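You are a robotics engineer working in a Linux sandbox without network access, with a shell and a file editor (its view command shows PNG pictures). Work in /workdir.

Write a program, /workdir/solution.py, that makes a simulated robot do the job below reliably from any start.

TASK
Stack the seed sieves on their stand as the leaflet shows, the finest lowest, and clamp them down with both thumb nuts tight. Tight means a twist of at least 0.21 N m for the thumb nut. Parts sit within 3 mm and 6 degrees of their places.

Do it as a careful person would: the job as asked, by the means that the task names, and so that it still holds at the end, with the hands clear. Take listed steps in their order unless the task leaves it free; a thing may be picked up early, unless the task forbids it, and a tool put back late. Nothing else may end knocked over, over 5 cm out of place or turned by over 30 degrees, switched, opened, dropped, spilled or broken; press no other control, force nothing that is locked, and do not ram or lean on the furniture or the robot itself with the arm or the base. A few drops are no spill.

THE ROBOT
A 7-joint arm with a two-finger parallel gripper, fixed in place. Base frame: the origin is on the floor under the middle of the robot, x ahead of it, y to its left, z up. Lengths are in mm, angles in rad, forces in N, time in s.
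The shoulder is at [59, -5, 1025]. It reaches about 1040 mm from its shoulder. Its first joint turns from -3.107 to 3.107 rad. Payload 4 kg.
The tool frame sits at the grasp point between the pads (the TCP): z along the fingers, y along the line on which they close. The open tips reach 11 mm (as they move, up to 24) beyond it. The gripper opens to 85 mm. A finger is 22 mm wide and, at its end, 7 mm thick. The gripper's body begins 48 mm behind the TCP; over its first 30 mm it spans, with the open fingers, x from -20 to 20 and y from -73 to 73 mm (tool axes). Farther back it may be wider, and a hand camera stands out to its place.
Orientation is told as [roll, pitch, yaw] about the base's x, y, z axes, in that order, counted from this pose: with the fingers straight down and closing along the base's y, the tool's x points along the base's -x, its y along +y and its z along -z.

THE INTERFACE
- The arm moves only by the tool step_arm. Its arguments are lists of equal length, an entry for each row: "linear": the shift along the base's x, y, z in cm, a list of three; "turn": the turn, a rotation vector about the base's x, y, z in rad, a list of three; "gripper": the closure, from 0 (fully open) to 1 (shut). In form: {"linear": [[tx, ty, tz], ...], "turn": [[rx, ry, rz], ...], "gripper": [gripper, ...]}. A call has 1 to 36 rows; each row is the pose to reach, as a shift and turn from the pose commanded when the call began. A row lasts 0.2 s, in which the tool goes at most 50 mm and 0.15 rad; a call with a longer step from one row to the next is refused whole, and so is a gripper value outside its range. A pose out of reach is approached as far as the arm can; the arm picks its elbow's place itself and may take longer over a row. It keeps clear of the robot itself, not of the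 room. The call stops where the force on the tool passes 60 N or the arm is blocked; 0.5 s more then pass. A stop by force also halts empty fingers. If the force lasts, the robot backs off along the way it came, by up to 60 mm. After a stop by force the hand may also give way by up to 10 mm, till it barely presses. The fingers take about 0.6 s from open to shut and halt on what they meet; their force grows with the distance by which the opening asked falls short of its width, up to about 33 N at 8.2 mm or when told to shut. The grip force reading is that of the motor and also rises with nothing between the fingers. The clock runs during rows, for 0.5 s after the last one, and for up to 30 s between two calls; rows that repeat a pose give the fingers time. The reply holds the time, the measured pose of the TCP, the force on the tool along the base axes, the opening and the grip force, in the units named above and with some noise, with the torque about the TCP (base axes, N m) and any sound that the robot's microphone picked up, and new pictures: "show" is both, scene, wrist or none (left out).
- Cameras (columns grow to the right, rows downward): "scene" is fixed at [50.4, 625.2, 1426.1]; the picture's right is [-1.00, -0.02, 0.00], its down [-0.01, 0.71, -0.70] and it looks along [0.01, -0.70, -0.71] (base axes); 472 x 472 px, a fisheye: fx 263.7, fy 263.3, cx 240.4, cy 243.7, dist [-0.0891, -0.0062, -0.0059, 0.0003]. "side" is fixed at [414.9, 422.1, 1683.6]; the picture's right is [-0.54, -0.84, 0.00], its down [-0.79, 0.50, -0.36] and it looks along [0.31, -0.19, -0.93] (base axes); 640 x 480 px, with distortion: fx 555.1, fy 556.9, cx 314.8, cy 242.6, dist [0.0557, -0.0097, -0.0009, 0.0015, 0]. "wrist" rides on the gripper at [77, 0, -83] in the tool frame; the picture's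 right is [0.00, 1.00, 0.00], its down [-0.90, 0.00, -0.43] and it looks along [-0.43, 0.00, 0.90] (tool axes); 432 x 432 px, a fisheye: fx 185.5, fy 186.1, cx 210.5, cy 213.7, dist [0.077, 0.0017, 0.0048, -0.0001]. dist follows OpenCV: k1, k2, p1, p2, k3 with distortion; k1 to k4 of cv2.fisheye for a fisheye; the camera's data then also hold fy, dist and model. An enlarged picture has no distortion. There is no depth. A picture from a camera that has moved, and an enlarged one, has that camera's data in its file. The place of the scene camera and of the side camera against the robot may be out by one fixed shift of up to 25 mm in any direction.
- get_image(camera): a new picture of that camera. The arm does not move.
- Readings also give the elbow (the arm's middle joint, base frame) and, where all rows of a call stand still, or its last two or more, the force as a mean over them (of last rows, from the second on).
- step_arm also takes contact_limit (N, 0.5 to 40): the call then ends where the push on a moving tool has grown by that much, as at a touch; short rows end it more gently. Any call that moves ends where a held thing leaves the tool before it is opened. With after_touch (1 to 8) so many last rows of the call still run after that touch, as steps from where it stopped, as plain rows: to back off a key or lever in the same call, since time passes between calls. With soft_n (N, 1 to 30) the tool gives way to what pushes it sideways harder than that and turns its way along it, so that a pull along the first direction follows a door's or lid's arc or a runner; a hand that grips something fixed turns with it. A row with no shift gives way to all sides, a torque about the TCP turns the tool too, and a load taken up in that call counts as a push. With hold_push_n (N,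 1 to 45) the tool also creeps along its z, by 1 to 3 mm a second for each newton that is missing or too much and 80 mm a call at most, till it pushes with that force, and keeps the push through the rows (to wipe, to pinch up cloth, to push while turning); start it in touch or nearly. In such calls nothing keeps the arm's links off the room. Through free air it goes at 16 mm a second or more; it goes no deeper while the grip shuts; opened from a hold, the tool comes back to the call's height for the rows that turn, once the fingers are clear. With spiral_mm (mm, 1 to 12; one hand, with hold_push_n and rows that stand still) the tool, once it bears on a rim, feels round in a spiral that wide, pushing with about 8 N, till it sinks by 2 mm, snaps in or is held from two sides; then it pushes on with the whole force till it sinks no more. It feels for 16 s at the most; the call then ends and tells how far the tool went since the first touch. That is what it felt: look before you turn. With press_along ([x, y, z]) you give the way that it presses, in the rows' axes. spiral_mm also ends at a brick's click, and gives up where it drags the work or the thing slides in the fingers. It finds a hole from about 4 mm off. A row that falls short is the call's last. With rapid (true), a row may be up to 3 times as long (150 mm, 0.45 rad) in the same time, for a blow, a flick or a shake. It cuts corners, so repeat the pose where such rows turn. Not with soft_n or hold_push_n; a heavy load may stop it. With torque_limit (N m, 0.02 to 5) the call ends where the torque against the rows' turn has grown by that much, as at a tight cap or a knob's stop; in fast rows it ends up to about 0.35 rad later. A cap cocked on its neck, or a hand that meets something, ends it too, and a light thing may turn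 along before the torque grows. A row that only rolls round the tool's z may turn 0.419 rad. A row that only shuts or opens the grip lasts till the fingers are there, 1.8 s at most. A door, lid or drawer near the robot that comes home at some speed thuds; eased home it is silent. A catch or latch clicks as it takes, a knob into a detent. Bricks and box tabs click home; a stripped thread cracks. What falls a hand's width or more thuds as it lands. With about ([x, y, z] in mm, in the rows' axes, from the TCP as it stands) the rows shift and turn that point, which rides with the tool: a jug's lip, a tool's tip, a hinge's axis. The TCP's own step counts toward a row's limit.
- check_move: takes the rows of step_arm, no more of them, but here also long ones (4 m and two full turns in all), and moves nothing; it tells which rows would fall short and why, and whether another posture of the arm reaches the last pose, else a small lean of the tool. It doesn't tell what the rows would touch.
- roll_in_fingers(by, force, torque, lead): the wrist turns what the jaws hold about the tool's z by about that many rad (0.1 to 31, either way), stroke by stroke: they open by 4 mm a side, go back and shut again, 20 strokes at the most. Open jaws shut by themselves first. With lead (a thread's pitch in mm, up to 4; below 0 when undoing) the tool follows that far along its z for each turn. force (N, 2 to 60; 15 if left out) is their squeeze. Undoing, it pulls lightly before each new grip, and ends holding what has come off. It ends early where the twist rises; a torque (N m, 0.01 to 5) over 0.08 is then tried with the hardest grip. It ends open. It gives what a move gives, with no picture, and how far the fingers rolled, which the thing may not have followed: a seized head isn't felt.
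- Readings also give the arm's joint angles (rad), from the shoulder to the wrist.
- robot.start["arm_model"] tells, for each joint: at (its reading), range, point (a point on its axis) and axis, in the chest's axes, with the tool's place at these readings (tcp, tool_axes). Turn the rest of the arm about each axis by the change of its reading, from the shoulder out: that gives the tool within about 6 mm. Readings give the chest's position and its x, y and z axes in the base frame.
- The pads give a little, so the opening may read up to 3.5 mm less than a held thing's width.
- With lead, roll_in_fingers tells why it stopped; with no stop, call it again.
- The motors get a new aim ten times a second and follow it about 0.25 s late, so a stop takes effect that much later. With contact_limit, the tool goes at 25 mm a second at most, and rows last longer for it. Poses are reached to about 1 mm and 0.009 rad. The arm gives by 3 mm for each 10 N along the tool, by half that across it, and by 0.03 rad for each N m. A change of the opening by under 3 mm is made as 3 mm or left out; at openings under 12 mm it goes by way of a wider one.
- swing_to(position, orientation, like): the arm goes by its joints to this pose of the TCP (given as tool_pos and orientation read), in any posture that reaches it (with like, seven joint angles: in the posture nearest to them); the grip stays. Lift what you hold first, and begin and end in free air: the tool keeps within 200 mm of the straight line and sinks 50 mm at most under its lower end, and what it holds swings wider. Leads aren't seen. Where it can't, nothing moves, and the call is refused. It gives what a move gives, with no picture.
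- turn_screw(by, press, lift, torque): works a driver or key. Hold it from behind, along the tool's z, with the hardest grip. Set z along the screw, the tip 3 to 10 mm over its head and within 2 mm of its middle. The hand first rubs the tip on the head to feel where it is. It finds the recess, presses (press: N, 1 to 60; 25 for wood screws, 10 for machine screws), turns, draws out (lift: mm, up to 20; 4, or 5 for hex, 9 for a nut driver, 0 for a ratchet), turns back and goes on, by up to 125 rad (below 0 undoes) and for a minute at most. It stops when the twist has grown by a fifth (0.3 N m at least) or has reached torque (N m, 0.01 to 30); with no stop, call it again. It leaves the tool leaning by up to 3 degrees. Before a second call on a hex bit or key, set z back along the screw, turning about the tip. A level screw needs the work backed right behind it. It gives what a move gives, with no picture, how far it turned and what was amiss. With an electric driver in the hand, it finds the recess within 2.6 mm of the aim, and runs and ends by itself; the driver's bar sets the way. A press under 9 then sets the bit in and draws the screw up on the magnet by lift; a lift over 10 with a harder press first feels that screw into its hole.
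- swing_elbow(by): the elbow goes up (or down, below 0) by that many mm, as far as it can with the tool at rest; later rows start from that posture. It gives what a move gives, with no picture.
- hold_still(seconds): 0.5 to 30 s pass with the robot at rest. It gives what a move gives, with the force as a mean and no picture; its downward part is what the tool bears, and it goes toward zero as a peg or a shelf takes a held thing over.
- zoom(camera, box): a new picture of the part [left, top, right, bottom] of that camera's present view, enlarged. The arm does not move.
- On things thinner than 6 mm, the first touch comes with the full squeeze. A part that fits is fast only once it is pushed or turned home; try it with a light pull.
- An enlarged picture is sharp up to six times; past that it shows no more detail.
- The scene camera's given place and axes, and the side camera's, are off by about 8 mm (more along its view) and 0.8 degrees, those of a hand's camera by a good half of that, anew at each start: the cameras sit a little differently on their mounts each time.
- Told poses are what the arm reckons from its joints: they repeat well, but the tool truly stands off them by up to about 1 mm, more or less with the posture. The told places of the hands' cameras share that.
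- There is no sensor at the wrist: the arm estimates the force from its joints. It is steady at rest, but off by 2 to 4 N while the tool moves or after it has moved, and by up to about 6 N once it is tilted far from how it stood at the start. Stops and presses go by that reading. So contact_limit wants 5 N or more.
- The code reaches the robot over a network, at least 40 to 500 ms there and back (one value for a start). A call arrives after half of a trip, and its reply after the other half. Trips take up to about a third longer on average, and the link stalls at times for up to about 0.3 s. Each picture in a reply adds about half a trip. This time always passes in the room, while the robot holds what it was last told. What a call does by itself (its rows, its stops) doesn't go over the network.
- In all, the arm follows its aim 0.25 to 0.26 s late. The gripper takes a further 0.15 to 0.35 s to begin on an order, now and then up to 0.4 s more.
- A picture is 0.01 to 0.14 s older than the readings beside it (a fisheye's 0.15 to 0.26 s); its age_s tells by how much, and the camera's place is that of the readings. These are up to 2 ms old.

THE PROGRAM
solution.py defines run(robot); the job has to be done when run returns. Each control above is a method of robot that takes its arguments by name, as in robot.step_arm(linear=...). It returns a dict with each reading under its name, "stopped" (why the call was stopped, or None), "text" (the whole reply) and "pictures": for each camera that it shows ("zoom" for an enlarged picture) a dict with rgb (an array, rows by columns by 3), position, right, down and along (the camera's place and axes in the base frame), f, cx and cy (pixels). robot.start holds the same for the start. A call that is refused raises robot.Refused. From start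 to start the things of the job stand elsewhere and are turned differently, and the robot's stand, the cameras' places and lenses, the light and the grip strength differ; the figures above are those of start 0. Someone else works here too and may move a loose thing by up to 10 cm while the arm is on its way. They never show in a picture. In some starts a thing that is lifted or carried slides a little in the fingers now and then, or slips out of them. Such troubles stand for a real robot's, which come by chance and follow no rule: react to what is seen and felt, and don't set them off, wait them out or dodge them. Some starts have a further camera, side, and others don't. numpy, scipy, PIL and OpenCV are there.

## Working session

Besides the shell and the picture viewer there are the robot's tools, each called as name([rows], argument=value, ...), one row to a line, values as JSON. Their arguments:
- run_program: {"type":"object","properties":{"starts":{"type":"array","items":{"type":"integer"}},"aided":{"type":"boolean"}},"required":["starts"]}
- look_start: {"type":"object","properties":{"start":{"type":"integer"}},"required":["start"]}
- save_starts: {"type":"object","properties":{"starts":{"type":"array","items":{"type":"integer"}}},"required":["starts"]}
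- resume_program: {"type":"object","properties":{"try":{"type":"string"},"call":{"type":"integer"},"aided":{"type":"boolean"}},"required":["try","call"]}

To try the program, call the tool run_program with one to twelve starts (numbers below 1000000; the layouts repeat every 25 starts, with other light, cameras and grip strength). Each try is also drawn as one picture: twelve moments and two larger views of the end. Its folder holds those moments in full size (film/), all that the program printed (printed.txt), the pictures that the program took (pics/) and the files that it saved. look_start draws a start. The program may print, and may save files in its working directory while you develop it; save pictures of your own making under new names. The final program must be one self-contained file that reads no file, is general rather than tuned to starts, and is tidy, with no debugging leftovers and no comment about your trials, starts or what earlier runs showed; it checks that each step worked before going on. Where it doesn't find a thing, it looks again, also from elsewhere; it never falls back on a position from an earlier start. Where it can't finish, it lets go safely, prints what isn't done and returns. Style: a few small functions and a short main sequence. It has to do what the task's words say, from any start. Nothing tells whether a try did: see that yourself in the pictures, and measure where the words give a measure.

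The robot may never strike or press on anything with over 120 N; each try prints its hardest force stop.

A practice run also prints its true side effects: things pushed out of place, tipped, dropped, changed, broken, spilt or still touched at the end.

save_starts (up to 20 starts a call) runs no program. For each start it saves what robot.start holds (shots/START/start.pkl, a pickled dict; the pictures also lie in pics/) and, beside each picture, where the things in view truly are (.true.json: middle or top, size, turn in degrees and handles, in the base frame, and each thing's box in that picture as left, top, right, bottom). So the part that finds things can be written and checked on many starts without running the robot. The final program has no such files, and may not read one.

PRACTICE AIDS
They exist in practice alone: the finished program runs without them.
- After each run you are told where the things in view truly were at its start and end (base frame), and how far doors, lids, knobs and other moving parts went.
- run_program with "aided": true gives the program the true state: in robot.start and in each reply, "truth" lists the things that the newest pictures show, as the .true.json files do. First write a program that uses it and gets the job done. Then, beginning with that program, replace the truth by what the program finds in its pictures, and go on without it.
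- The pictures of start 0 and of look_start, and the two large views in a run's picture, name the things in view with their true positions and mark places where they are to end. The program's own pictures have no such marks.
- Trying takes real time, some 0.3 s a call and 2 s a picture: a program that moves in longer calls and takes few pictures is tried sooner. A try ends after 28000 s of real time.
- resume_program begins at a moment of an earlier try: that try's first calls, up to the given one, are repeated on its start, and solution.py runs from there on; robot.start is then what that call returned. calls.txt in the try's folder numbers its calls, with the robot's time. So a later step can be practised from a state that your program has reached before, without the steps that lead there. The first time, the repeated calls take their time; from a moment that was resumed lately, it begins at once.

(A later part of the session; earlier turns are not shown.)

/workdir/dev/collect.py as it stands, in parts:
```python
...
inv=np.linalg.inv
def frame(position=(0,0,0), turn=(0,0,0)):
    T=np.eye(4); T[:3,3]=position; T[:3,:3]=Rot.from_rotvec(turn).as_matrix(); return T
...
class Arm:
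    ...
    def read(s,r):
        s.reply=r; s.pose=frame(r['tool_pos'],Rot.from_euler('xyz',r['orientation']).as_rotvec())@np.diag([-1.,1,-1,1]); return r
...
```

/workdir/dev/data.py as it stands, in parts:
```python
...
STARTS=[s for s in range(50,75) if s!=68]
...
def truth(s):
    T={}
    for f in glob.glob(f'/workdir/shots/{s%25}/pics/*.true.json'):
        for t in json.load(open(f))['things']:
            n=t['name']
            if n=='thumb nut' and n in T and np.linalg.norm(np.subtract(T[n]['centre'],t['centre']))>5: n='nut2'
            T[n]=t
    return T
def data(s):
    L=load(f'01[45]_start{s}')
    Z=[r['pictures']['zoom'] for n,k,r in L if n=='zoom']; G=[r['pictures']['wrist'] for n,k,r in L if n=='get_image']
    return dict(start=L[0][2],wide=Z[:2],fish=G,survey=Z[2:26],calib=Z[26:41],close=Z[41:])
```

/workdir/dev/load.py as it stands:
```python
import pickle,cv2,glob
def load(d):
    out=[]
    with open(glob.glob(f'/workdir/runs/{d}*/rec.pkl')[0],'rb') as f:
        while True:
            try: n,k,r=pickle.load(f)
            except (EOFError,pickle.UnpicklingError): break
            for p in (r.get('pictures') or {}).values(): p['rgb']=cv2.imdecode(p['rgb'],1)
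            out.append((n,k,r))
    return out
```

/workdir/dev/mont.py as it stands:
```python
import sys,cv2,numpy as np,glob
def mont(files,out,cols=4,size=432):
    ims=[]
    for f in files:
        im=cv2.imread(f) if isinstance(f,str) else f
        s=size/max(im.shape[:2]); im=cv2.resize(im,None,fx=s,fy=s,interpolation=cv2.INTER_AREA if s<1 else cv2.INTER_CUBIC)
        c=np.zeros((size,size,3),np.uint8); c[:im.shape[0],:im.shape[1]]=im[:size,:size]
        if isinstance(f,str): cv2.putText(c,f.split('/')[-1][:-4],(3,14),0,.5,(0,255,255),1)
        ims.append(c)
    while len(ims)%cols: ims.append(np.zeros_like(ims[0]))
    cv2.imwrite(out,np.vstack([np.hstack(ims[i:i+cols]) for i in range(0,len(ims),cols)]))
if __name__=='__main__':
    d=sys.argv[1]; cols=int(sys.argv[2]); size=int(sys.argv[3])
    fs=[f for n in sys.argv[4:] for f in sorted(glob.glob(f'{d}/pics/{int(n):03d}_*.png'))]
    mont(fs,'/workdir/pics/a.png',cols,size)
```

View /workdir/pics/a.png

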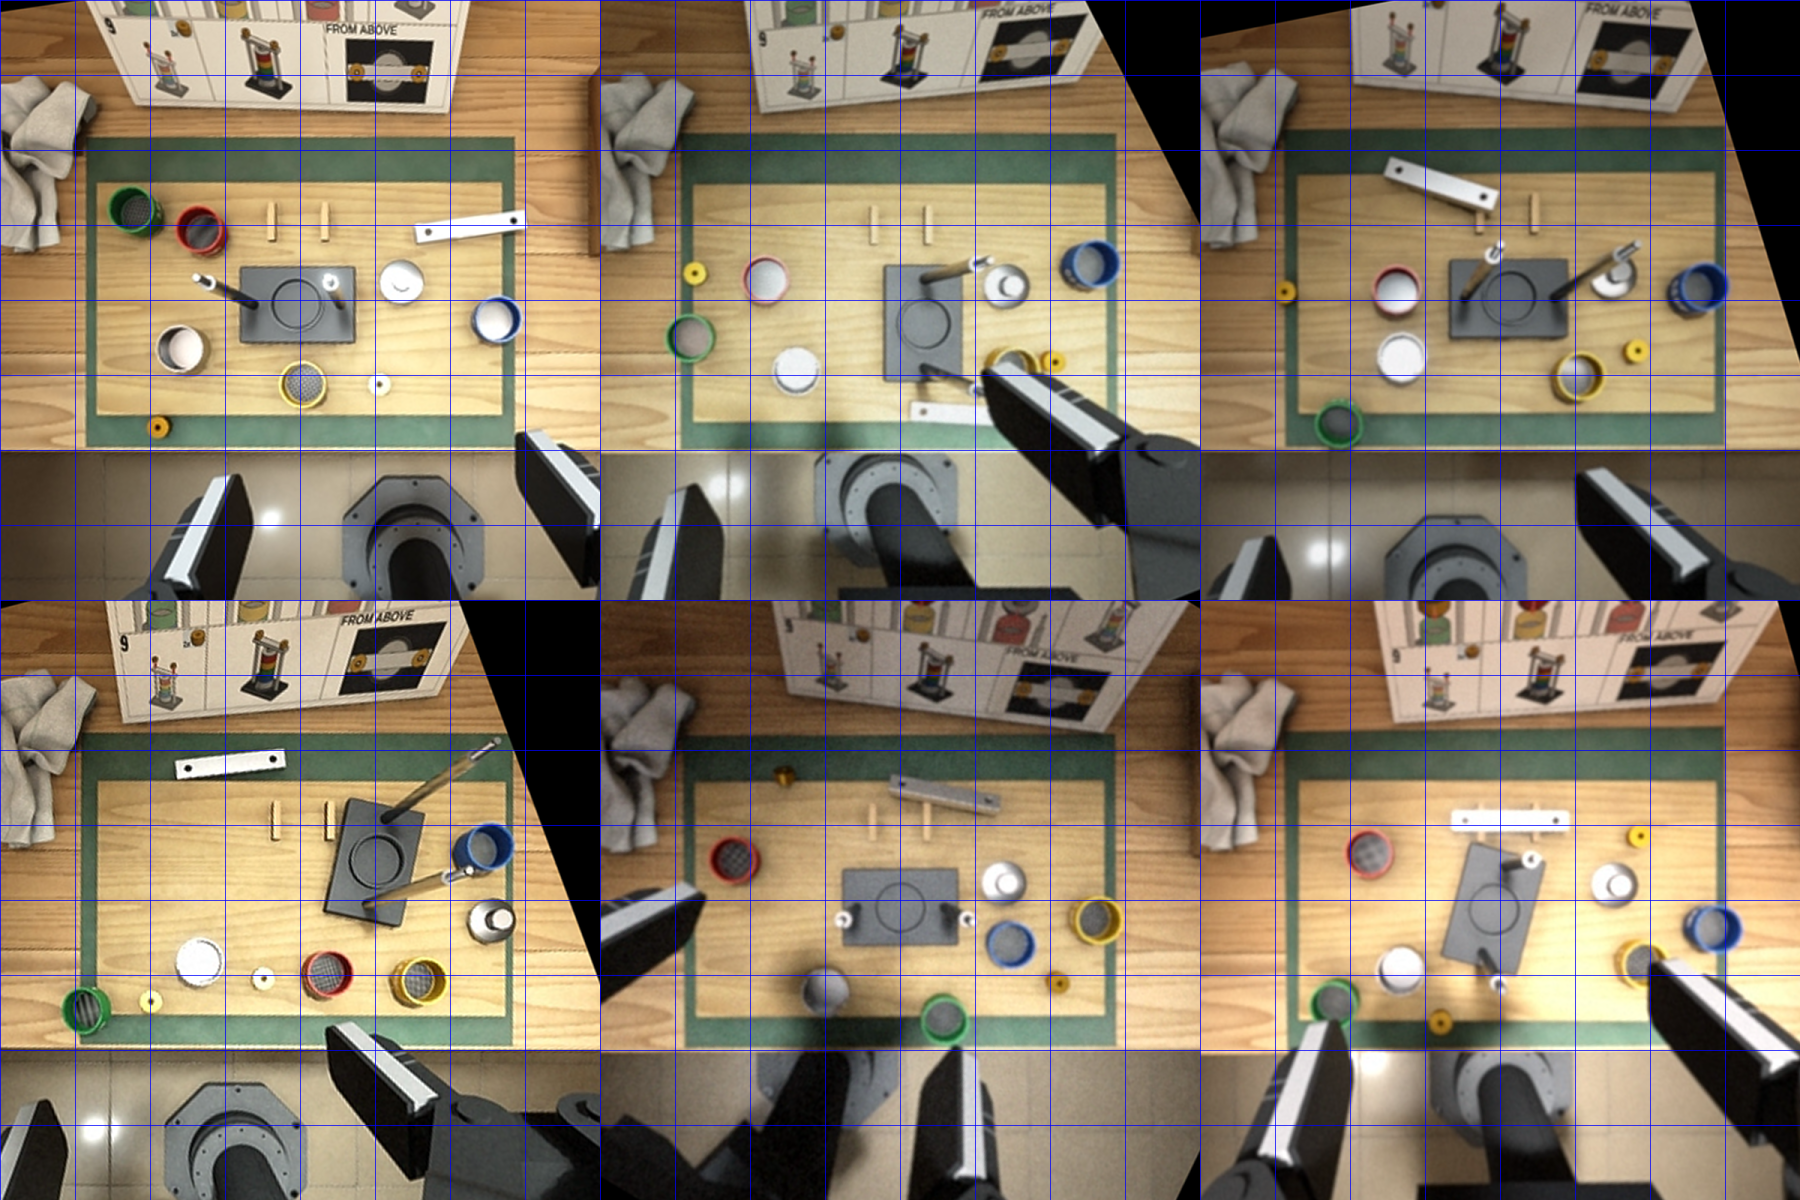

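```bash
cd /workdir; cat > src/a_base.py <<'E'
"""Stack the seed sieves on their stand and clamp them down with both thumb nuts.

Everything is found with the hand camera, by fitting the edges of known shapes to its pictures.
Poses are 4x4 matrices in the base frame. Lengths are in mm, angles in rad.
"""
from functools import lru_cache
from itertools import product

import cv2
import numpy as np
from numpy.linalg import inv, norm
from scipy import ndimage
from scipy.optimize import least_squares
from scipy.spatial.transform import Rotation


class Trouble(Exception):
    """A step did not work."""


# ---------------------------------------------------------------- poses

def frame(shift=(0, 0, 0), turn=(0, 0, 0)):
    """The pose with this shift and rotation vector; rows of them give a stack of poses."""
    pose = np.zeros(np.broadcast_shapes(np.shape(shift), np.shape(turn))[:-1] + (4, 4))
    pose[..., :3, :3] = Rotation.from_rotvec(turn).as_matrix()
    pose[..., :3, 3], pose[..., 3, 3] = shift, 1
    return pose


def apply(pose, points):
    return np.asarray(points) @ pose[:3, :3].T + pose[:3, 3]


def wrap(angle):
    return (angle + np.pi) % (2 * np.pi) - np.pi


def distance(a, b):
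    return norm(a[:3, 3] - b[:3, 3])


def tilt(pose):
    """How far the pose's z axis is from the vertical."""
    return np.arccos(min(1, abs(pose[2, 2])))


def tool_frame(position, yaw, lean=(0, 0, 0)):
    """Fingers down, the camera's side towards `yaw`, then leant by a level rotation vector."""
    return frame(position, lean) @ frame(turn=(0, 0, yaw)) @ np.diag([1., -1, -1, 1])


def yaw_and_lean(tool):
    lean = np.array([tool[1, 2], -tool[0, 2], 0]) / np.sinc(tilt(tool) / np.pi)
    side = apply(frame(turn=-lean), tool[:3, 0])
    return np.arctan2(side[1], side[0]), lean


E
cat > src/b_shapes.py <<'E'
# ---------------------------------------------------------------- shapes

class Box:
    """A solid between limits along x, y and z."""

    def __init__(self, *limits):
        self.low, self.high = np.sort(np.array(limits, float)).T

    def contains(self, points):
        return ((points > self.low + .1) & (points < self.high - .1)).all(-1)

    def grid(self, steps):
        """Points on the solid's faces."""
        axes = [np.linspace(a, b, int((b - a) / s) + 2) for a, b, s in zip(self.low, self.high, steps)]
        points = np.stack(np.meshgrid(*axes), -1).reshape(-1, 3)
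        return points[((points == self.low) | (points == self.high)).any(1)]

    def surface(self, step):
        return self.grid([step] * 3)

    def outline(self, eye):
        return np.zeros((0, 2, 3))


class Tube(Box):
    """A solid between two radii and two heights, round an upright axis at x."""

    def __init__(self, radii, heights, x=0):
        super().__init__(radii, (-3.2, 3.2), heights)
        self.axis = np.array([x, 0., 0])

    def contains(self, points):
        x, y, z = np.moveaxis(points - self.axis, -1, 0)
        radius = np.hypot(x, y)
        return (radius >= self.low[0]) & (radius < self.high[0] - .1) & (z > self.low[2] + .1) & (z < self.high[2] - .1)

    def surface(self, step):
        radius, angle, z = self.grid([step, step / self.high[0], step]).T
        return np.c_[radius * np.cos(angle), radius * np.sin(angle), z] + self.axis

    def outline(self, eye):
        """The two straight flanks that it shows to an eye."""
        x, y, _ = eye - self.axis
        radius, length = self.high[0], self.high[2] - self.low[2]
        if np.hypot(x, y) < radius + 10 or length < 10:
            return super().outline(eye)
        angles = np.arctan2(y, x) + np.arccos(radius / np.hypot(x, y)) * np.array([-1, 1])
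        feet = np.c_[radius * np.cos(angles), radius * np.sin(angles), [self.low[2]] * 2] + self.axis
        return np.concatenate([line(foot, foot + [0, 0, length], 8) for foot in feet])


def line(start, end, count):
    """An edge, as pairs of a point on it and a point a little further along."""
    share = (np.arange(count)[:, None, None] + [[.5], [.51]]) / count
    return np.add(start, share * np.subtract(end, start))


def circle(radius, z, count, x=0):
    angle = line([0], [2 * np.pi], count)[..., 0]
    return np.stack([x + radius * np.cos(angle), radius * np.sin(angle), z + 0 * angle], -1)


def rectangle(x, y, z, along, across):
    corners = [(x, y, z), (-x, y, z), (-x, -y, z), (x, -y, z)]
    return np.concatenate([line(corners[i - 1], corners[i], along if i % 2 else across) for i in range(4)])


def tilts(*angles, ways=8):
    """Upright, and tipped by each of these angles in all directions."""
    ways = np.arange(ways) * 2 * np.pi / ways
    return [frame()] + [frame(turn=(a * np.cos(w), a * np.sin(w), 0)) for a in angles for w in ways]


def yaws(count):
    return [frame(turn=(0, 0, np.pi * i / count)) for i in range(count)]


class Shape:
    """A thing's solids, the edges that show in pictures and the ways in which it may lie."""

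    def __init__(self, solids, edges, lies=()):
        self.solids, self.edges, self.lies = solids, np.concatenate(edges), lies
        self.points = np.concatenate([solid.surface(3) for solid in solids])
        self.size = norm(self.points, axis=1).max()


CUP = Shape([Tube((25.6, 29), (-9, 15)), Tube((0, 25.2), (-15, -9))],
            [circle(29, 15, 48), circle(26.85, 15, 48), circle(29, -9, 24)], tilts(.3))
LID = Shape([Tube((0, 29), (-6, -2.5)), Tube((0, 25.2), (-12, -6)), Tube((0, 13), (-2.5, 12))],
            [circle(12.1, 12, 36), circle(29, -2.5, 48)], tilts(.3))
NUT = Shape([Tube((4.2, 13.75), (-5, 8)), Tube((4.2, 9), (-8, -5))],
            [circle(13.75, 8, 36), circle(4.2, 8, 24), circle(13.75, -5, 24)], tilts(.5, .9, ways=12))
BAR = Shape([Box((-72, 72), (-11.7, 11.7), (-6, 6))],
            [rectangle(72, 11.7, z, 20, 6) for z in (-6, 6)] + [circle(5.1, z, 16, x) for x in (-56, 56) for z in (-6, 6)],
            [yaw @ frame(turn=lie) for yaw in yaws(45) for lie in ((0, 0, 0), (0, .28, 0), (0, -.28, 0))])
STUDS = (-56, 56)
STAND = Shape([Box((-74.5, 74.5), (-49.5, 49.5), (0, 16)), Tube((31.7, 36), (16, 22.5))]
              + [Tube(radii, heights, x) for x in STUDS for radii, heights in (((0, 7), (16, 161)), ((0, 4), (161, 184)))],
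              [rectangle(74.5, 49.5, 16, 14, 10), circle(31.7, 22.5, 32), circle(29.7, 16, 32)]
              + [circle(radius, z, 24, x) for x in STUDS for radius, z in ((7, 161), (3.03, 185))], yaws(45))
BOARD = Shape([Box((-270, 270), (-155, 155), (-8, 0))] + [Box((x - 4, x + 4), (75, 125), (0, 10)) for x in (-35, 35)],
              [rectangle(270, 155, 0, 50, 30)])


def fingertip(opening):
    """How far the fingertips reach beyond the tool's centre point."""
    return np.sqrt(57 ** 2 - (opening / 2 - 6) ** 2) - 33


def hand_solids(opening):
    """The hand in the tool frame; the last solid is the camera."""
    pad, tip, link = opening / 2, fingertip(opening), 62 + .15 * opening
    fingers = [Box((-x, x), (side * pad, side * (pad + y)), (tip - back, tip - front)) for side in (-1, 1)
               for x, y, back, front in ((11, 7, 37, 0), (11, 11, 42, 6), (20, 32, 64, 42))]
    return fingers + [Box((-20, 20), (-link, link), (-100, -45)), Tube((0, 37.5), (-220, -100)),
                      Box((-55, -32), (-18, 18), (-117, -80)), Box((35, 77), (-45, 45), (-163, -140)),
                      Box((35, 98), (-15, 15), (-123, -80))]


E
cat > src/c_see.py <<'E'
# ---------------------------------------------------------------- seeing

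def camera_frame(picture):
    axes = np.c_[picture['right'], picture['down'], picture['along']]
    return frame(picture['position'], Rotation.from_matrix(axes).as_rotvec())


def sample(image, pixels):
    """The image's values at rows of pixel positions; 0 outside it."""
    return cv2.remap(image, np.ascontiguousarray(pixels, np.float32), None, cv2.INTER_LINEAR)


def edge_field(image):
    """Each pixel's edge as a vector of twice its normal's angle, with a length that levels off at 1."""
    x, y = (cv2.Sobel(image, -1, *order, scale=1 / 8) for order in ((1, 0), (0, 1)))
    field = np.dstack([(x * x - y * y).sum(-1), (2 * x * y).sum(-1)])
    return field / (np.hypot(field[..., :1], field[..., 1:]) + 60)


class View:
    """An enlarged picture of the hand camera, and where the tool was when it was taken."""

    def __init__(self, picture, arm):
        self.arm, self.hand = arm, hand_solids(arm.width)[:-1]
        self.tool = camera_frame(picture) @ inv(arm.told_mount)
        self.focal, self.centre = picture['f'], np.array([picture['cx'], picture['cy']])
        self.image = cv2.GaussianBlur(picture['rgb'].astype(np.float32), (0, 0), .7)
        self.field = edge_field(self.image)

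    @property
    def camera(self):
        return self.tool @ self.arm.mount

    def project(self, points):
        seen = apply(inv(self.camera), points)
        return seen[..., :2] / np.maximum(seen[..., 2:], 1) * self.focal + self.centre

    def frames(self, pixels):
        return ((pixels > 3) & (pixels < np.array(self.image.shape[1::-1]) - 4)).all(-1)

    def trace(self, edges):
        """Where edges lie in the picture, and their normals there."""
        pixels = self.project(edges)
        normals = (pixels[..., 1, ::-1] - pixels[..., 0, ::-1]) * [1, -1]
        return pixels[..., 0, :], normals / (norm(normals, axis=-1, keepdims=True) + 1e-12)

    def scale(self, point):
        """Pixels per mm at a point."""
        return self.focal / max(1, apply(inv(self.camera), point)[2])

    def visible(self, shape, pose, others=()):
        """The shape's edges that lie in the picture and are hidden neither by itself, the hand nor other things."""
        eye = self.camera[:3, 3]
        edges = np.concatenate([shape.edges] + [solid.outline(apply(inv(pose), eye)) for solid in shape.solids])
        edges = edges[self.frames(self.project(apply(pose, edges[:, 0])))]
        blockers = [(shape.solids, pose), (self.hand, self.tool)] + [(other.solids, at) for other, at in others]
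        return edges[in_sight(apply(pose, edges[:, 0]), eye, blockers)]

    def match(self, edges, reach):
        """For each edge point the nearest strong edge within `reach` pixels, its normal, and whether there is one."""
        pixels, normals = self.trace(edges)
        offsets = np.arange(-reach - 1, reach + 1.1, .5)
        across = pixels[:, None] + offsets[:, None] * normals[:, None]
        colours = sample(self.image, across)
        slope = norm(colours[:, 2:] - colours[:, :-2], axis=-1)
        aligned = agreement(sample(self.field, across[:, 2:-2]), normals[:, None])
        before, peak, after = slope[:, :-2], slope[:, 1:-1], slope[:, 2:]
        worth = (peak >= before) & (peak > after) & (aligned > .25) & self.frames(across[:, 2:-2])
        worth = worth * np.sqrt(peak) * np.exp(-(offsets[2:-2] / reach) ** 2)
        best = np.arange(len(edges)), worth.argmax(1)
        fraction = (after - before)[best] / (2 * peak - before - after + 1e-6)[best] / 4
        return pixels + (offsets[2:-2][best[1]] + fraction.clip(-.25, .25))[:, None] * normals, normals, worth[best] > 0


def agreement(field, normals):
    x, y = normals[..., 0], normals[..., 1]
    return field[..., 0] * (x * x - y * y) + field[..., 1] * 2 * x * y


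def in_sight(points, eye, blockers):
    """Which points the eye sees past these solids."""
    rays = eye - points
    steps = np.r_[np.geomspace(.6, 20, 12), np.arange(24, 420, 5)][:, None] / norm(rays, axis=1)[:, None, None]
    path = points[:, None] + np.minimum(steps, 1) * rays[:, None]
    clear = np.ones(len(points), bool)
    for solids, pose in blockers:
        local = apply(inv(pose), path)
        for solid in solids:
            clear &= ~solid.contains(local).any(1)
    return clear


def shown(shape, pose, views, others):
    pairs = [(view, view.visible(shape, pose, others)) for view in views]
    return [(view, edges) for view, edges in pairs if len(edges) > 5]


def search(shape, pose, views, spread, others):
    """Random search, coarse to fine, for the pose near this one whose edges lie best on those in the views."""
    pairs, random = shown(shape, pose, views, others), np.random.default_rng(0)
    mean, scatter = np.zeros(6), np.diag(spread ** 2)
    widest = max(spread[:3].max(), spread[3:].max() * shape.size / 2)
    for blur in np.geomspace(widest / 2.5, .3, 9):
        steps = random.multivariate_normal(mean, scatter, 250)
        poses = pose @ frame(steps[:, :3], steps[:, 3:])
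        scores = np.zeros(len(steps))
        for view, edges in pairs:
            sigma = np.clip(blur * view.scale(pose[:3, 3]), .5, 25)
            field = cv2.GaussianBlur(view.field, (0, 0), sigma) * np.hypot(sigma, 1.5)
            moved = edges.reshape(-1, 3) @ poses[:, :3, :3].transpose(0, 2, 1) + poses[:, None, :3, 3]
            pixels, normals = view.trace(moved.reshape(len(steps), -1, 2, 3))
            scores += agreement(sample(field, pixels), normals).sum(1)
        best = steps[np.argsort(-scores)[:25]]
        mean, scatter = best.mean(0), np.cov(best.T) + scatter * .1
    return pose @ frame(mean[:3], mean[3:])


def polish(shape, pose, views, spread, others):
    """Fit the pose to the nearest edges; also gives the share of the visible edges that were found."""
    pairs, step = shown(shape, pose, views, others), np.zeros(6)
    if not pairs:
        return pose, 0

    def misses(step):
        at = pose @ frame(step[:3], step[3:])
        return np.concatenate([((view.project(apply(at, edges[:, 0])) - pixels) * normals).sum(1)[found]
                               for (view, edges), (pixels, normals, found) in zip(pairs, matches)] + [step / spread])

    for reach in (4, 3, 2.5, 2):
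        matches = [view.match(apply(pose @ frame(step[:3], step[3:]), edges), reach) for view, edges in pairs]
        step = least_squares(misses, step, x_scale=spread, loss='soft_l1', f_scale=.5, max_nfev=8).x
    return pose @ frame(step[:3], step[3:]), np.sum(np.abs(misses(step)[:-6]) < 1.2) / sum(len(e) for _, e in pairs)


def locate(shape, guess, views, spread, others=()):
    """The shape's pose near a guess and how well it fits (0 to 1); spread is the guess's doubt in its own axes."""
    spread = np.array(spread, float)
    return polish(shape, search(shape, guess, views, spread, others), views, spread, others)


E
cat > dev/lib.py <<'E'
from data import *
import time
for _f in ('a_base','b_shapes','c_see'): exec(open(f'/workdir/src/{_f}.py').read())
class FakeArm:
    def __init__(s,start):
        s.width=85.; P=frame(start['tool_pos'],Rotation.from_euler('xyz',start['orientation']).as_rotvec())@np.diag([-1.,1,-1,1])
        s.told_mount=inv(P)@camera_frame(start['pictures']['wrist']); s.mount=s.told_mount.copy()
def draw(view,items,k=1):
    im=cv2.resize(np.clip(view.image,0,255).astype(np.uint8)[...,::-1],None,fx=k,fy=k,interpolation=cv2.INTER_CUBIC)
    for shape,pose in items:
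        e=view.visible(shape,pose)
        for u in view.project(apply(pose,e[:,0])): cv2.circle(im,tuple(np.int32(((u+.5)*k-.5)*16)),14,(255,0,255),-1,cv2.LINE_AA,4)
    return im
def stand_truth(s):
    t=truth(s)['sieve stand']; return frame([*t['centre'][:2],749],(0,0,np.radians(t['yaw'])))
def rv(T): return np.r_[T[:3,3],np.degrees(Rotation.from_matrix(T[:3,:3]).as_rotvec())]
E
cat > dev/c1.py <<'E'
from lib import *
KEY=np.array([(-56,0,185),(56,0,185),(0,0,20)])
def calib(arm,groups,S,rounds=((5,5,5,.02,.02,.04),(1,1,1,.005,.005,.005))):
    for spread in rounds:
        res=[locate(STAND,S,g,spread) for g in groups]
        seen=[apply(inv(g[0].camera)@p,KEY) for g,(p,q) in zip(groups,res)]
        def f(x):
            M=arm.told_mount@frame(x[:3],x[3:6]); T=S@frame(x[6:9],(0,0,x[9]))
            return np.concatenate([(apply(g[0].tool@M,k)-apply(T,KEY)).ravel() for g,k in zip(groups,seen)]+[x[:6]/[20,20,20,.05,.05,.05]])
        r=least_squares(f,np.zeros(10),loss='soft_l1',f_scale=.5,x_scale='jac'); x=r.x
        arm.mount=arm.told_mount@frame(x[:3],x[3:6]); S=S@frame(x[6:9],(0,0,x[9]))
    return S,[q for p,q in res],np.abs(r.fun[:-6]).reshape(len(groups),-1).max(1),x
if __name__=='__main__':
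    out={}
    for s in STARTS:
        D=data(s); arm=FakeArm(D['start']); V=[View(p,arm) for p in D['calib']]; G=[V[i:i+3] for i in range(0,15,3)]
        t=time.time(); S0=stand_truth(s); S,q,e,x=calib(arm,G,S0)
        print(s,rv(inv(S0)@S)[[0,1,2,5]],'he',x[:3],np.degrees(x[3:6]),'q',np.array(q),'err',e,round(time.time()-t,1),flush=True)
        out[s]=(arm.mount,S)
    pickle.dump(out,open('/workdir/dev/cal.pkl','wb'))
E
cd dev; python3 c1.py
```

```text
50 [-0.63  0.65  0.37 -0.02] he [ 0.28  1.53 -6.48] [ 0.03 -0.12  0.03] q [0.9  0.92 0.96 0.9  0.93] err [0.34 0.12 0.12 0.08 0.26] 2.2
51 [ 0.58  0.77  0.55 -0.11] he [ 1.17 -3.66  7.88] [-0.1  -0.01  0.13] q [0.85 0.81 0.94 0.83 0.72] err [0.23 0.37 0.4  0.36 0.86] 1.9
52 [-0.34 -0.03  1.12 -0.12] he [-2.    1.78 -2.89] [ 0.13 -0.3   0.02] q [0.89 0.84 0.96 0.85 0.92] err [0.43 0.24 0.39 0.29 0.35] 2.0
53 [-0.12  0.05  0.16  0.03] he [4.35 1.65 4.27] [-0.18 -0.3  -0.4 ] q [0.85 0.95 0.97 0.91 0.89] err [0.46 0.23 0.45 0.24 0.23] 1.9
54 [-0.81 -0.4   0.75  0.15] he [-2.94 -1.06  4.48] [-0.08 -0.31  0.02] q [0.85 0.86 0.97 0.89 0.91] err [0.37 0.2  0.4  0.53 0.23] 2.0
55 [ 0.34 -0.23  0.76 -0.27] he [ 1.33 -1.28  3.08] [0.15 0.15 0.11] q [0.91 0.93 0.92 0.86 0.9 ] err [0.94 0.44 0.39 0.41 0.37] 1.9
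56 [0.58 0.1  0.41 0.01] he [ 1.43 -6.05 -3.11] [0.4  0.08 0.2 ] q [0.9  0.91 0.97 0.87 0.92] err [0.33 0.17 0.46 0.2  0.46] 2.0
57 [ 0.39 -0.62  0.85  0.27] he [-0.17  2.47 -0.97] [-0.26 -0.41 -0.63] q [0.92 0.9  0.89 0.85 0.86] err [0.27 0.22 0.11 0.14 0.23] 1.9
58 [-0.33  0.12  0.44  0.19] he [-1.86  0.5   5.1 ] [-0.32 -0.48  0.06] q [0.85 0.82 0.95 0.84 0.72] err [0.16 0.41 0.41 0.32 0.34] 2.0
59 [-0.35 -0.26  0.55 -0.17] he [-8.01 -1.19  6.81] [ 0.08 -0.01 -0.51] q [0.91 0.87 0.86 0.86 0.87] err [0.23 0.34 0.42 0.18 0.51] 1.9
60 [-0.41 -0.33  0.39  0.04] he [ 0.63  0.06 -5.59] [ 0.    0.57 -0.06] q [0.89 0.89 0.95 0.89 0.91] err [0.24 0.18 0.2  0.08 0.19] 2.0
61 [-0.12  0.58  1.06 -0.38] he [ 1.38 -0.2   5.6 ] [-0.26  0.33 -0.02] q [0.89 0.9  0.93 0.91 0.88] err [0.36 0.52 0.32 0.96 0.3 ] 1.9
62 [-0.04  0.31  0.8  -0.43] he [ 4.92 -1.08 10.45] [ 0.27 -0.28 -0.32] q [0.89 0.92 0.93 0.95 0.86] err [0.28 0.19 0.22 0.19 0.17] 1.9
63 [ 0.2  -1.03  1.06  0.43] he [ 3.75 -2.8  -5.62] [-0.39 -0.45 -0.03] q [0.93 0.86 0.91 0.86 0.85] err [0.56 0.31 0.33 0.28 0.18] 2.0
64 [-0.39 -0.35  1.23 -0.11] he [-1.02  1.58 -9.83] [-0.06  0.18  0.05] q [0.85 0.86 0.95 0.9  0.85] err [0.34 0.38 0.2  0.3  0.8 ] 2.0
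65 [-1.01  0.97  0.4   0.18] he [-0.27 -0.47 -2.72] [-0.16  0.13  0.09] q [0.94 0.86 0.8  0.87 0.87] err [0.15 0.22 0.36 0.19 0.25] 2.0
66 [0.03 0.   1.05 0.51] he [ 2.94 -1.87  4.05] [ 0.04  0.16 -0.21] q [0.96 0.92 0.93 0.89 0.84] err [0.42 0.31 0.55 0.24 0.28] 2.0
67 [ 0.29 -0.13  1.   -0.14] he [ 4.71  1.62 -4.69] [ 0.29 -0.11  0.61] q [0.85 0.87 0.94 0.87 0.92] err [0.17 0.17 0.23 0.19 0.58] 2.0
69 [-0.05 -0.29  0.9   0.1 ] he [ 0.7  -2.02 12.67] [ 0.43 -0.3   0.06] q [0.88 0.92 0.94 0.86 0.88] err [0.16 0.38 0.36 0.18 0.23] 2.0
70 [ 0.32  0.66  1.07 -0.04] he [ 2.91  2.16 -8.2 ] [ 0.3  -0.23 -0.12] q [0.84 0.92 0.91 0.85 0.86] err [0.54 0.27 0.27 0.25 0.5 ] 2.0
71 [ 0.08 -0.39 -0.    0.02] he [ 3.12 -7.33  5.05] [ 0.08 -0.22  0.23] q [0.89 0.83 0.98 0.79 0.88] err [0.18 0.17 0.45 0.36 0.12] 2.0
72 [ 0.    1.29 -0.05  0.17] he [ 1.9   3.73 -2.95] [ 0.18  0.08 -0.41] q [0.88 0.93 0.95 0.89 0.9 ] err [0.94 0.28 0.69 0.39 1.  ] 2.0
73 [-0.47 -1.24  1.21 -0.09] he [ 0.98 -0.46  6.98] [-0.11  0.17  0.02] q [0.86 0.91 0.96 0.88 0.88] err [0.43 0.27 1.09 0.37 0.32] 2.1
74 [-0.19  0.34  1.24  0.39] he [-1.54 -1.73  5.95] [-0.05 -0.51  0.26] q [0.93 0.89 0.87 0.85 0.95] err [0.19 0.26 0.34 0.17 0.22] 2.0
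```

```bash
cd /workdir; cat > src/d_find.py <<'E'
def fisheye(picture):
    return np.array([[picture['f'], 0, picture['cx']], [0, picture['fy'], picture['cy']], [0, 0, 1]]), np.array(picture['dist'])


def find_mat(picture):
    """The pose of the green mat in a fisheye picture, y pointing away from the robot, and whether it all shows."""
    red, green, blue = cv2.GaussianBlur(picture['rgb'].astype(np.float32), (0, 0), .8).transpose(2, 0, 1)
    rows, columns = np.nonzero((green > 1.05 * red + 4) & (green > blue))
    if len(rows) < 200:
        return None, False
    camera = camera_frame(picture)
    rays = cv2.fisheye.undistortPoints(np.c_[columns, rows][None].astype(float), *fisheye(picture))[0]
    rays = np.c_[rays, np.ones(len(rays))] @ camera[:3, :3].T
    spots = (rays[:, :2] / -rays[:, 2:])[rays[:, 2] < -.4 * norm(rays, axis=1)]
    cells = tuple((spots * 100 + 250).astype(int).T)
    marks = np.zeros((500, 500), np.uint8)
    marks[cells] = 1
    labels = ndimage.label(cv2.dilate(marks, np.ones((9, 9))))[0][cells]
    if len(labels) < 200:
        return None, False
    middle, sides, angle = cv2.minAreaRect(spots[labels == np.bincount(labels).argmax()].astype(np.float32))
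    whole = abs(max(sides) * MAT[1] / (min(sides) * MAT[0] + 1e-9) - 1) < .06
    place = camera[:3, 3] + np.r_[middle, -1] * (sum(MAT) / sum(sides) if whole else 400)
    mat = frame(place, (0, 0, np.radians(angle + 90 * (sides[0] < sides[1]))))
    return mat @ frame(turn=(0, 0, np.pi * (mat[:2, 1] @ place[:2] < 0))), whole


def edge_volume(views, board):
    """The edges that the views agree on, in level slices over the board."""
    shape = np.round((VOLUME[1] - VOLUME[0]) / CELL).astype(int) + 1
    total, count = np.zeros((*shape[::-1], 2), np.float32), np.zeros(shape[::-1], np.float32)
    for view, level in product(views, range(shape[2])):
        lens = np.c_[np.eye(3, 2) * view.focal, [*view.centre, 1]]
        plane = (inv(view.camera) @ board @ frame(VOLUME[0] + [0, 0, level * CELL[2]]))[:3, [0, 1, 3]]
        warp = dict(M=lens @ plane * [*CELL[:2], 1], dsize=shape[:2].tolist(), flags=cv2.INTER_LINEAR | cv2.WARP_INVERSE_MAP)
        seen = cv2.erode(cv2.warpPerspective(view.free, **warp), None)
        left, top, width, height = cv2.boundingRect(seen)
        if width:
            part = np.s_[top:top + height, left:left + width]
            total[level][part] += edge_field(cv2.warpPerspective(view.image, **warp)[part] * .6) * seen[part][..., None]
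            count[level] += seen
    return ndimage.gaussian_filter(total / np.maximum(count, 1)[..., None], (0, .7, .7, 0))


def candidates(shape, volume, board, count):
    """The poses on or beside the board in which the shape's edges match the volume best."""
    pad = 60
    volume = np.pad(volume, ((0, 0), (pad, pad), (pad, pad), (0, 0))).transpose(3, 0, 1, 2).copy()
    rows, columns = np.array(volume.shape[2:]) - 2 * pad
    best, which, poses = np.zeros((rows, columns), np.float32), np.zeros((rows, columns), int), []
    for lie in shape.lies:
        edges = apply(lie, shape.edges)
        edges = edges[in_sight(edges[:, 0], np.array([0, 0, 1e4]), [(shape.solids, lie)])][::2]
        angles = 2 * np.arctan2(*(edges[:, 1] - edges[:, 0]).T[1::-1])
        for ground in GROUNDS:
            height = ground - apply(lie, shape.points)[:, 2].min()
            cells = np.round((edges[:, 0] + [0, 0, height - VOLUME[0, 2]]) / CELL).astype(int) + [pad, pad, 0]
            score = np.zeros_like(best)
            for (x, y, z), angle in zip(cells, angles):
                if z < volume.shape[1]:
                    window = volume[:, z, y:y + rows, x:x + columns]
                    score -= window[0] * np.float32(np.cos(angle) / len(cells)) + window[1] * np.float32(np.sin(angle) / len(cells))
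            which[score > best] = len(poses)
            best = np.maximum(best, score)
            poses.append(frame((0, 0, height)) @ lie)
    peaks = np.argwhere((best == ndimage.maximum_filter(best, 15)) & (best > 0))
    peaks = sorted(map(tuple, peaks), key=lambda peak: -best[peak])[:count]
    return [(board @ frame([*(VOLUME[0, :2] + CELL[:2] * peak[::-1]), 0]) @ poses[which[peak]], best[peak]) for peak in peaks]


MAT = (572, 412)
VOLUME = np.array([(-330., -230, -9), (330, 240, 48)])
CELL = np.array([1.5, 1.5, 3])
GROUNDS = (-8, 0, 10)
E
sed -i "s/'c_see')/'c_see','d_find')/" dev/lib.py
cat > dev/c2.py <<'E'
from lib import *
for s in STARTS:
    D=data(s); bx,by,ya=BOARD_[s%25]; B=frame((bx,by,749),(0,0,np.radians(ya))); o=[]
    for p in [D['start']['pictures']['wrist']]+D['fish']:
        M,w=find_mat(p); o.append((None if M is None else rv(inv(B)@M)[[0,1,2,5]].round(0).tolist(),bool(w)))
    print(s,o)
E
sed -i 's/^BOARD=/BOARD_=/' dev/data.py; cd dev; python3 c2.py
```

```text
50 [([-16.0, -170.0, -38.0, 11.0], False), ([-1.0, 10.0, -12.0, 0.0], True), ([20.0, 68.0, 106.0, 0.0], False)]
51 [([4.0, 9.0, -5.0, -0.0], True), ([-5.0, 9.0, -2.0, -0.0], True), ([-4.0, 4.0, -0.0, -0.0], True)]
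52 [([-0.0, -93.0, -39.0, -1.0], False), ([4.0, 11.0, -5.0, -0.0], True), ([-1.0, 10.0, -8.0, -0.0], True)]
53 [([4.0, 37.0, -44.0, -1.0], False), ([-24.0, 9.0, 21.0, -1.0], True), ([-26.0, 6.0, 16.0, -1.0], True)]
54 [([-9.0, 3.0, -4.0, 0.0], True), ([4.0, 9.0, 3.0, 0.0], True), ([-1.0, 9.0, -1.0, 0.0], True)]
55 [([-8.0, -69.0, -35.0, 2.0], False), ([-20.0, 11.0, 18.0, 0.0], True), ([-18.0, 9.0, 11.0, 0.0], True)]
56 [([-6.0, 7.0, 4.0, 0.0], True), ([240.0, -229.0, 107.0, -41.0], False), ([118.0, -247.0, 106.0, -56.0], False)]
57 [([-8.0, -44.0, -33.0, 0.0], False), ([2.0, 17.0, -8.0, -0.0], True), ([0.0, 10.0, -1.0, -1.0], True)]
58 [([11.0, -85.0, -52.0, -1.0], False), ([3.0, -64.0, 106.0, 1.0], False), ([-2.0, 12.0, -2.0, 0.0], True)]
59 [([-16.0, -139.0, -26.0, 4.0], False), ([18.0, 163.0, 106.0, 0.0], False), ([4.0, 15.0, -6.0, 0.0], True)]
60 [([6.0, 10.0, -19.0, 0.0], True), ([-7.0, 10.0, -7.0, -0.0], True), ([-8.0, 9.0, -7.0, -0.0], True)]
61 [([9.0, -132.0, -20.0, 0.0], False), ([-15.0, -3.0, 10.0, 0.0], True), ([-14.0, -4.0, 1.0, -0.0], True)]
62 [([7.0, -108.0, 31.0, 1.0], False), ([-0.0, -0.0, 9.0, 0.0], True), ([-2.0, -1.0, 12.0, 0.0], True)]
63 [([6.0, -19.0, -20.0, 0.0], True), ([16.0, 14.0, 106.0, 0.0], False), ([-20.0, 22.0, 104.0, -0.0], False)]
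64 [([-69.0, 32.0, -50.0, 0.0], False), ([-7.0, -0.0, 15.0, -0.0], True), ([-12.0, 1.0, 12.0, -0.0], True)]
65 [([16.0, -175.0, 3.0, 11.0], False), ([1.0, 11.0, -13.0, 0.0], True), ([-3.0, 105.0, 106.0, -1.0], False)]
66 [([-18.0, -7.0, -14.0, 2.0], False), ([-0.0, -6.0, -4.0, 1.0], True), ([-25.0, -4.0, 106.0, 1.0], False)]
67 [([-9.0, -79.0, 48.0, -0.0], False), ([-6.0, -1.0, -6.0, -0.0], True), ([-8.0, -0.0, -5.0, -0.0], True)]
69 [([3.0, -111.0, 33.0, 7.0], False), ([-4.0, 5.0, 11.0, 0.0], True), ([-13.0, 133.0, 105.0, 0.0], False)]
70 [([-9.0, -45.0, -24.0, -1.0], False), ([-11.0, -2.0, -5.0, 0.0], True), ([-10.0, -5.0, -9.0, -0.0], True)]
71 [([3.0, -63.0, -22.0, -1.0], False), ([0.0, -6.0, 6.0, 1.0], True), ([-2.0, -6.0, 5.0, 0.0], True)]
72 [([-26.0, -31.0, 31.0, -0.0], False), ([-24.0, 12.0, 7.0, -0.0], True), ([-23.0, 11.0, 5.0, -0.0], True)]
73 [([1.0, -5.0, 3.0, -0.0], True), ([-4.0, 8.0, 4.0, -0.0], True), ([-9.0, -23.0, 105.0, -0.0], False)]
74 [([-19.0, -92.0, 26.0, -0.0], False), ([-54.0, -142.0, 106.0, -25.0], False), ([1.0, 13.0, -2.0, 0.0], True)]
```

```bash
cd /workdir/dev; python3 - <<'E'
from lib import *
ims=[]
for s,i in ((50,1),(53,0),(56,0),(59,0),(63,0),(65,1),(66,1),(74,0)):
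    p=data(s)['fish'][i]; red,green,blue=cv2.GaussianBlur(p['rgb'].astype(np.float32),(0,0),.8).transpose(2,0,1)
    m=(green>1.05*red+4)&(green>blue); im=p['rgb'][...,::-1].copy(); im[m]=(255,0,255); ims.append(im)
mont(ims,'../pics/a.png',4,432)
E
```

```text
(no output)
```

View /workdir/pics/a.png

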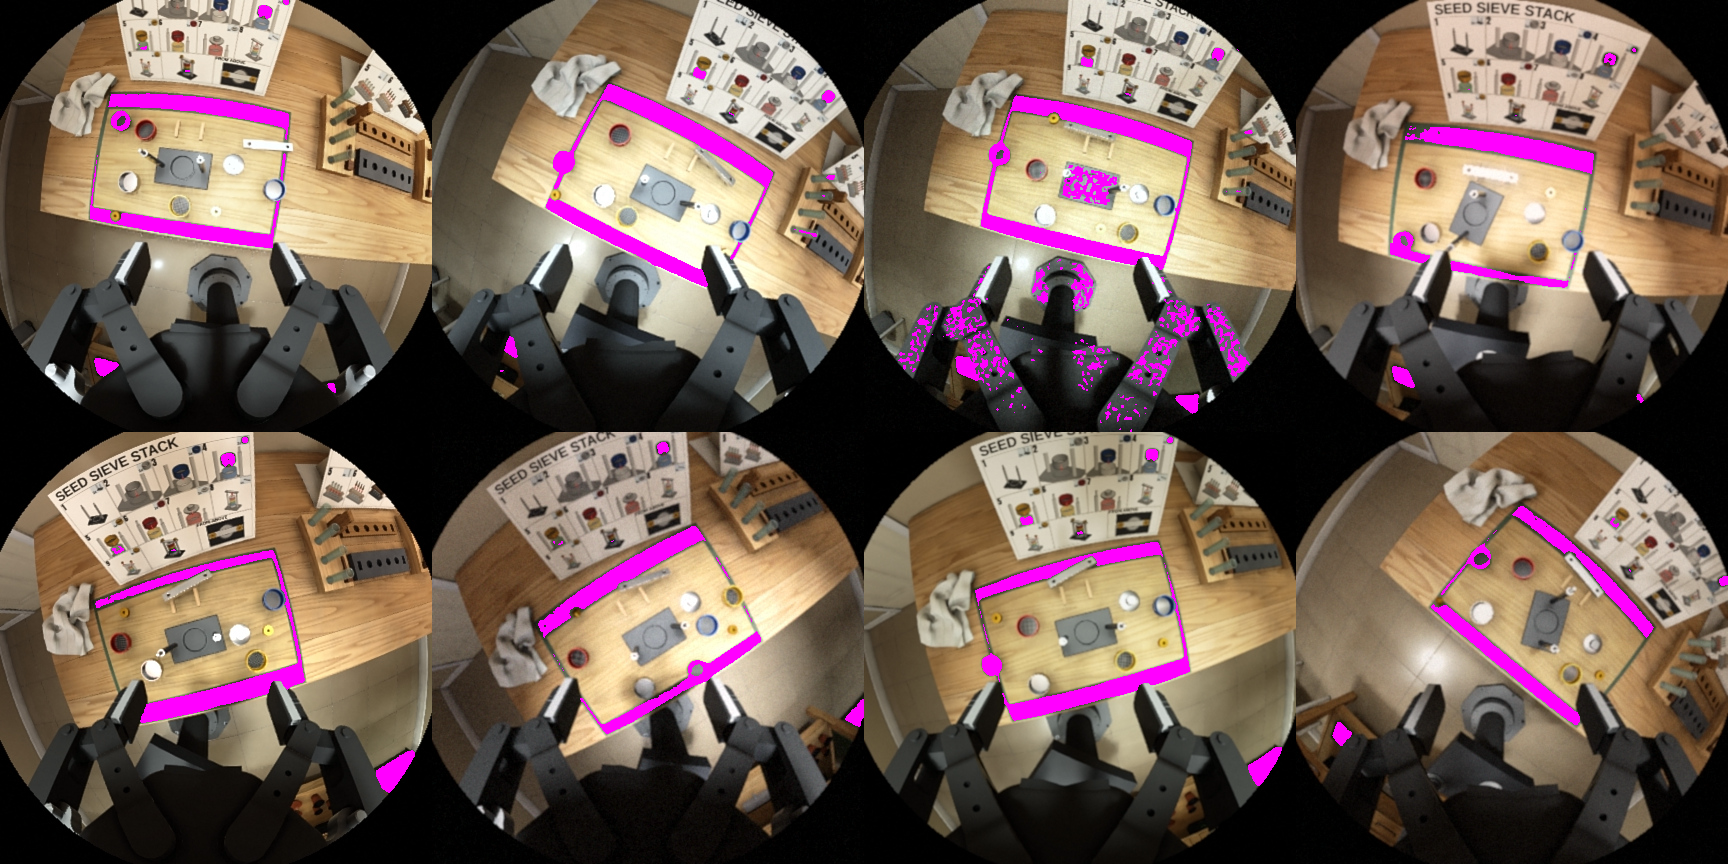

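```bash
cd /workdir; python3 - <<'E'
s=open('src/d_find.py').read()
i=s.index('def edge_volume')
new='''def fisheye_pixels(lens, points):
    """Where points in the camera's frame lie in its whole picture."""
    off = np.hypot(points[..., :1], points[..., 1:2]) + 1e-9
    angle = np.arctan2(off, points[..., 2:])
    bent = angle * np.polyval([*lens['dist'][::-1], 1], angle ** 2)
    return points[..., :2] / off * bent * [lens['f'], lens['fy']] + [lens['cx'], lens['cy']]


def match_board(picture):
    """The board in a whole picture, as wood with green mat around it; its y points away from the robot."""
    red, green, _ = cv2.GaussianBlur(picture['rgb'].astype(np.float32), (0, 0), 1).transpose(2, 0, 1)
    greenness = np.clip(10 * (green - red) / (green + red + 30), -.5, 1)
    camera = camera_frame(picture)
    bands = np.concatenate([rectangle(270 + x, 155 + y, 0, 14, 6)[:, 0] for x, y in ((6, 8), (8, 28), (-8, -8), (-30, -30))])

    def poses(u, v, depth, yaw):
        return frame(camera[:3, 3] + np.c_[u * depth, v * depth, -depth], np.c_[0 * yaw, 0 * yaw, yaw])

    def misfit(values):
        seen = inv(camera) @ poses(*values)
        found = sample(greenness, fisheye_pixels(picture, bands @ seen[:, :3, :3].transpose(0, 2, 1) + seen[:, None, :3, 3]))
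        outside, inside = np.split(found, 2, axis=1)
        return np.maximum(inside, 0).mean(1) - outside.mean(1) + .3 * inside.mean(1)

    best = differential_evolution(misfit, [(-1, 1), (-1, 1), (300, 750), (-1, 3.2)], strategy='rand1bin', popsize=100, maxiter=200,
                                  seed=0, polish=False, vectorized=True, updating='deferred')
    board = poses(*best.x)[0]
    return board @ frame(turn=(0, 0, np.pi * (board[:2, 1] @ board[:2, 3] < 0))), -best.fun


'''
open('src/d_find.py','w').write(new+s[i:])
E
sed -i 's/import least_squares/import differential_evolution, least_squares/' src/a_base.py
sed -i 's/M,w=find_mat(p)/M,w=match_board(p)/; s/bool(w)/round(float(w),2)/' dev/c2.py; cd dev; time python3 c2.py
```

```text
50 [([26.0, -349.0, -41.0, -0.0], 0.34), ([2.0, 3.0, -4.0, 0.0], 0.64), ([0.0, 3.0, -5.0, 0.0], 0.69)]
51 [([375.0, -1116.0, -405.0, -162.0], 0.05), ([-3.0, 1.0, 11.0, 0.0], 0.78), ([-3.0, -3.0, 17.0, -0.0], 0.8)]
52 [([-5.0, 1.0, -3.0, 0.0], 0.65), ([2.0, 3.0, -3.0, -0.0], 0.92), ([2.0, 4.0, -2.0, -0.0], 0.85)]
53 [([63.0, -334.0, -61.0, -1.0], 0.4), ([-5.0, 5.0, 5.0, -0.0], 0.85), ([-6.0, 3.0, 5.0, -1.0], 0.82)]
54 [([-8.0, -4.0, 4.0, -0.0], 0.65), ([3.0, 3.0, 6.0, 0.0], 0.84), ([1.0, 4.0, 7.0, 1.0], 0.78)]
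55 [([0.0, -0.0, 5.0, 1.0], 0.54), ([-5.0, -1.0, 4.0, 0.0], 0.71), ([-7.0, -0.0, 2.0, 1.0], 0.66)]
56 [([2.0, 8.0, 6.0, -0.0], 0.61), ([-2.0, -9.0, -3.0, 0.0], 0.86), ([-3.0, -8.0, -3.0, 0.0], 0.84)]
57 [([-3.0, -2.0, -3.0, -1.0], 0.75), ([2.0, 7.0, -0.0, -1.0], 0.79), ([0.0, 6.0, 2.0, -1.0], 0.79)]
58 [([-7.0, -5.0, 2.0, -1.0], 0.54), ([4.0, 7.0, 7.0, 0.0], 0.76), ([-0.0, 8.0, 6.0, 0.0], 0.73)]
59 [([-171.0, -358.0, -145.0, 2.0], 0.27), ([7.0, 4.0, 8.0, -0.0], 0.48), ([6.0, 4.0, 9.0, -0.0], 0.44)]
60 [([55.0, -347.0, -25.0, 0.0], 0.26), ([-4.0, 4.0, 0.0, -0.0], 0.68), ([-7.0, 2.0, -2.0, -0.0], 0.71)]
61 [([6.0, -8.0, 5.0, -1.0], 0.52), ([-7.0, 1.0, 9.0, -0.0], 0.82), ([-9.0, 2.0, 7.0, 0.0], 0.74)]
62 [([4.0, -2.0, 14.0, -0.0], 0.63), ([-1.0, -0.0, 10.0, -0.0], 0.82), ([-2.0, 0.0, 11.0, -0.0], 0.85)]
63 [([12.0, -4.0, -25.0, -1.0], 0.43), ([3.0, -3.0, -5.0, 0.0], 0.67), ([1.0, -0.0, -2.0, 0.0], 0.75)]
64 [([-1.0, -342.0, -59.0, -0.0], 0.38), ([2.0, 3.0, -4.0, -0.0], 0.83), ([-0.0, 3.0, -6.0, -0.0], 0.85)]
65 [([-3.0, 12.0, -13.0, 3.0], 0.32), ([0.0, 4.0, -0.0, 0.0], 0.62), ([-2.0, 5.0, -0.0, 0.0], 0.69)]
66 [([16.0, -2.0, -5.0, 0.0], 0.4), ([-3.0, 5.0, 12.0, -2.0], 0.51), ([-6.0, 5.0, 7.0, 0.0], 0.76)]
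67 [([2.0, 4.0, -1.0, 1.0], 0.72), ([-5.0, -2.0, -6.0, 0.0], 0.92), ([-6.0, 1.0, -6.0, 0.0], 0.87)]
69 [([-7.0, -11.0, 22.0, 2.0], 0.4), ([4.0, -3.0, 14.0, 0.0], 0.72), ([1.0, -3.0, 14.0, 0.0], 0.69)]
70 [([26.0, -360.0, -175.0, -0.0], 0.39), ([-0.0, 1.0, -7.0, -0.0], 0.72), ([-3.0, -1.0, -4.0, -0.0], 0.7)]
71 [([4.0, 5.0, 8.0, 0.0], 0.62), ([0.0, -5.0, 5.0, 0.0], 0.86), ([-1.0, -6.0, 4.0, 0.0], 0.89)]
72 [([8.0, -13.0, 7.0, -1.0], 0.49), ([-3.0, 3.0, -3.0, -1.0], 0.66), ([-5.0, 5.0, -5.0, -1.0], 0.66)]
73 [([6.0, -7.0, 8.0, 0.0], 0.67), ([-4.0, 1.0, 9.0, -0.0], 0.83), ([-5.0, 0.0, 8.0, 0.0], 0.8)]
74 [([-8.0, -338.0, -29.0, 1.0], 0.23), ([9.0, 5.0, 24.0, -1.0], 0.59), ([5.0, -1.0, 26.0, 1.0], 0.44)]
real	1m20.138s
user	1m19.834s
sys	0m0.484s
```

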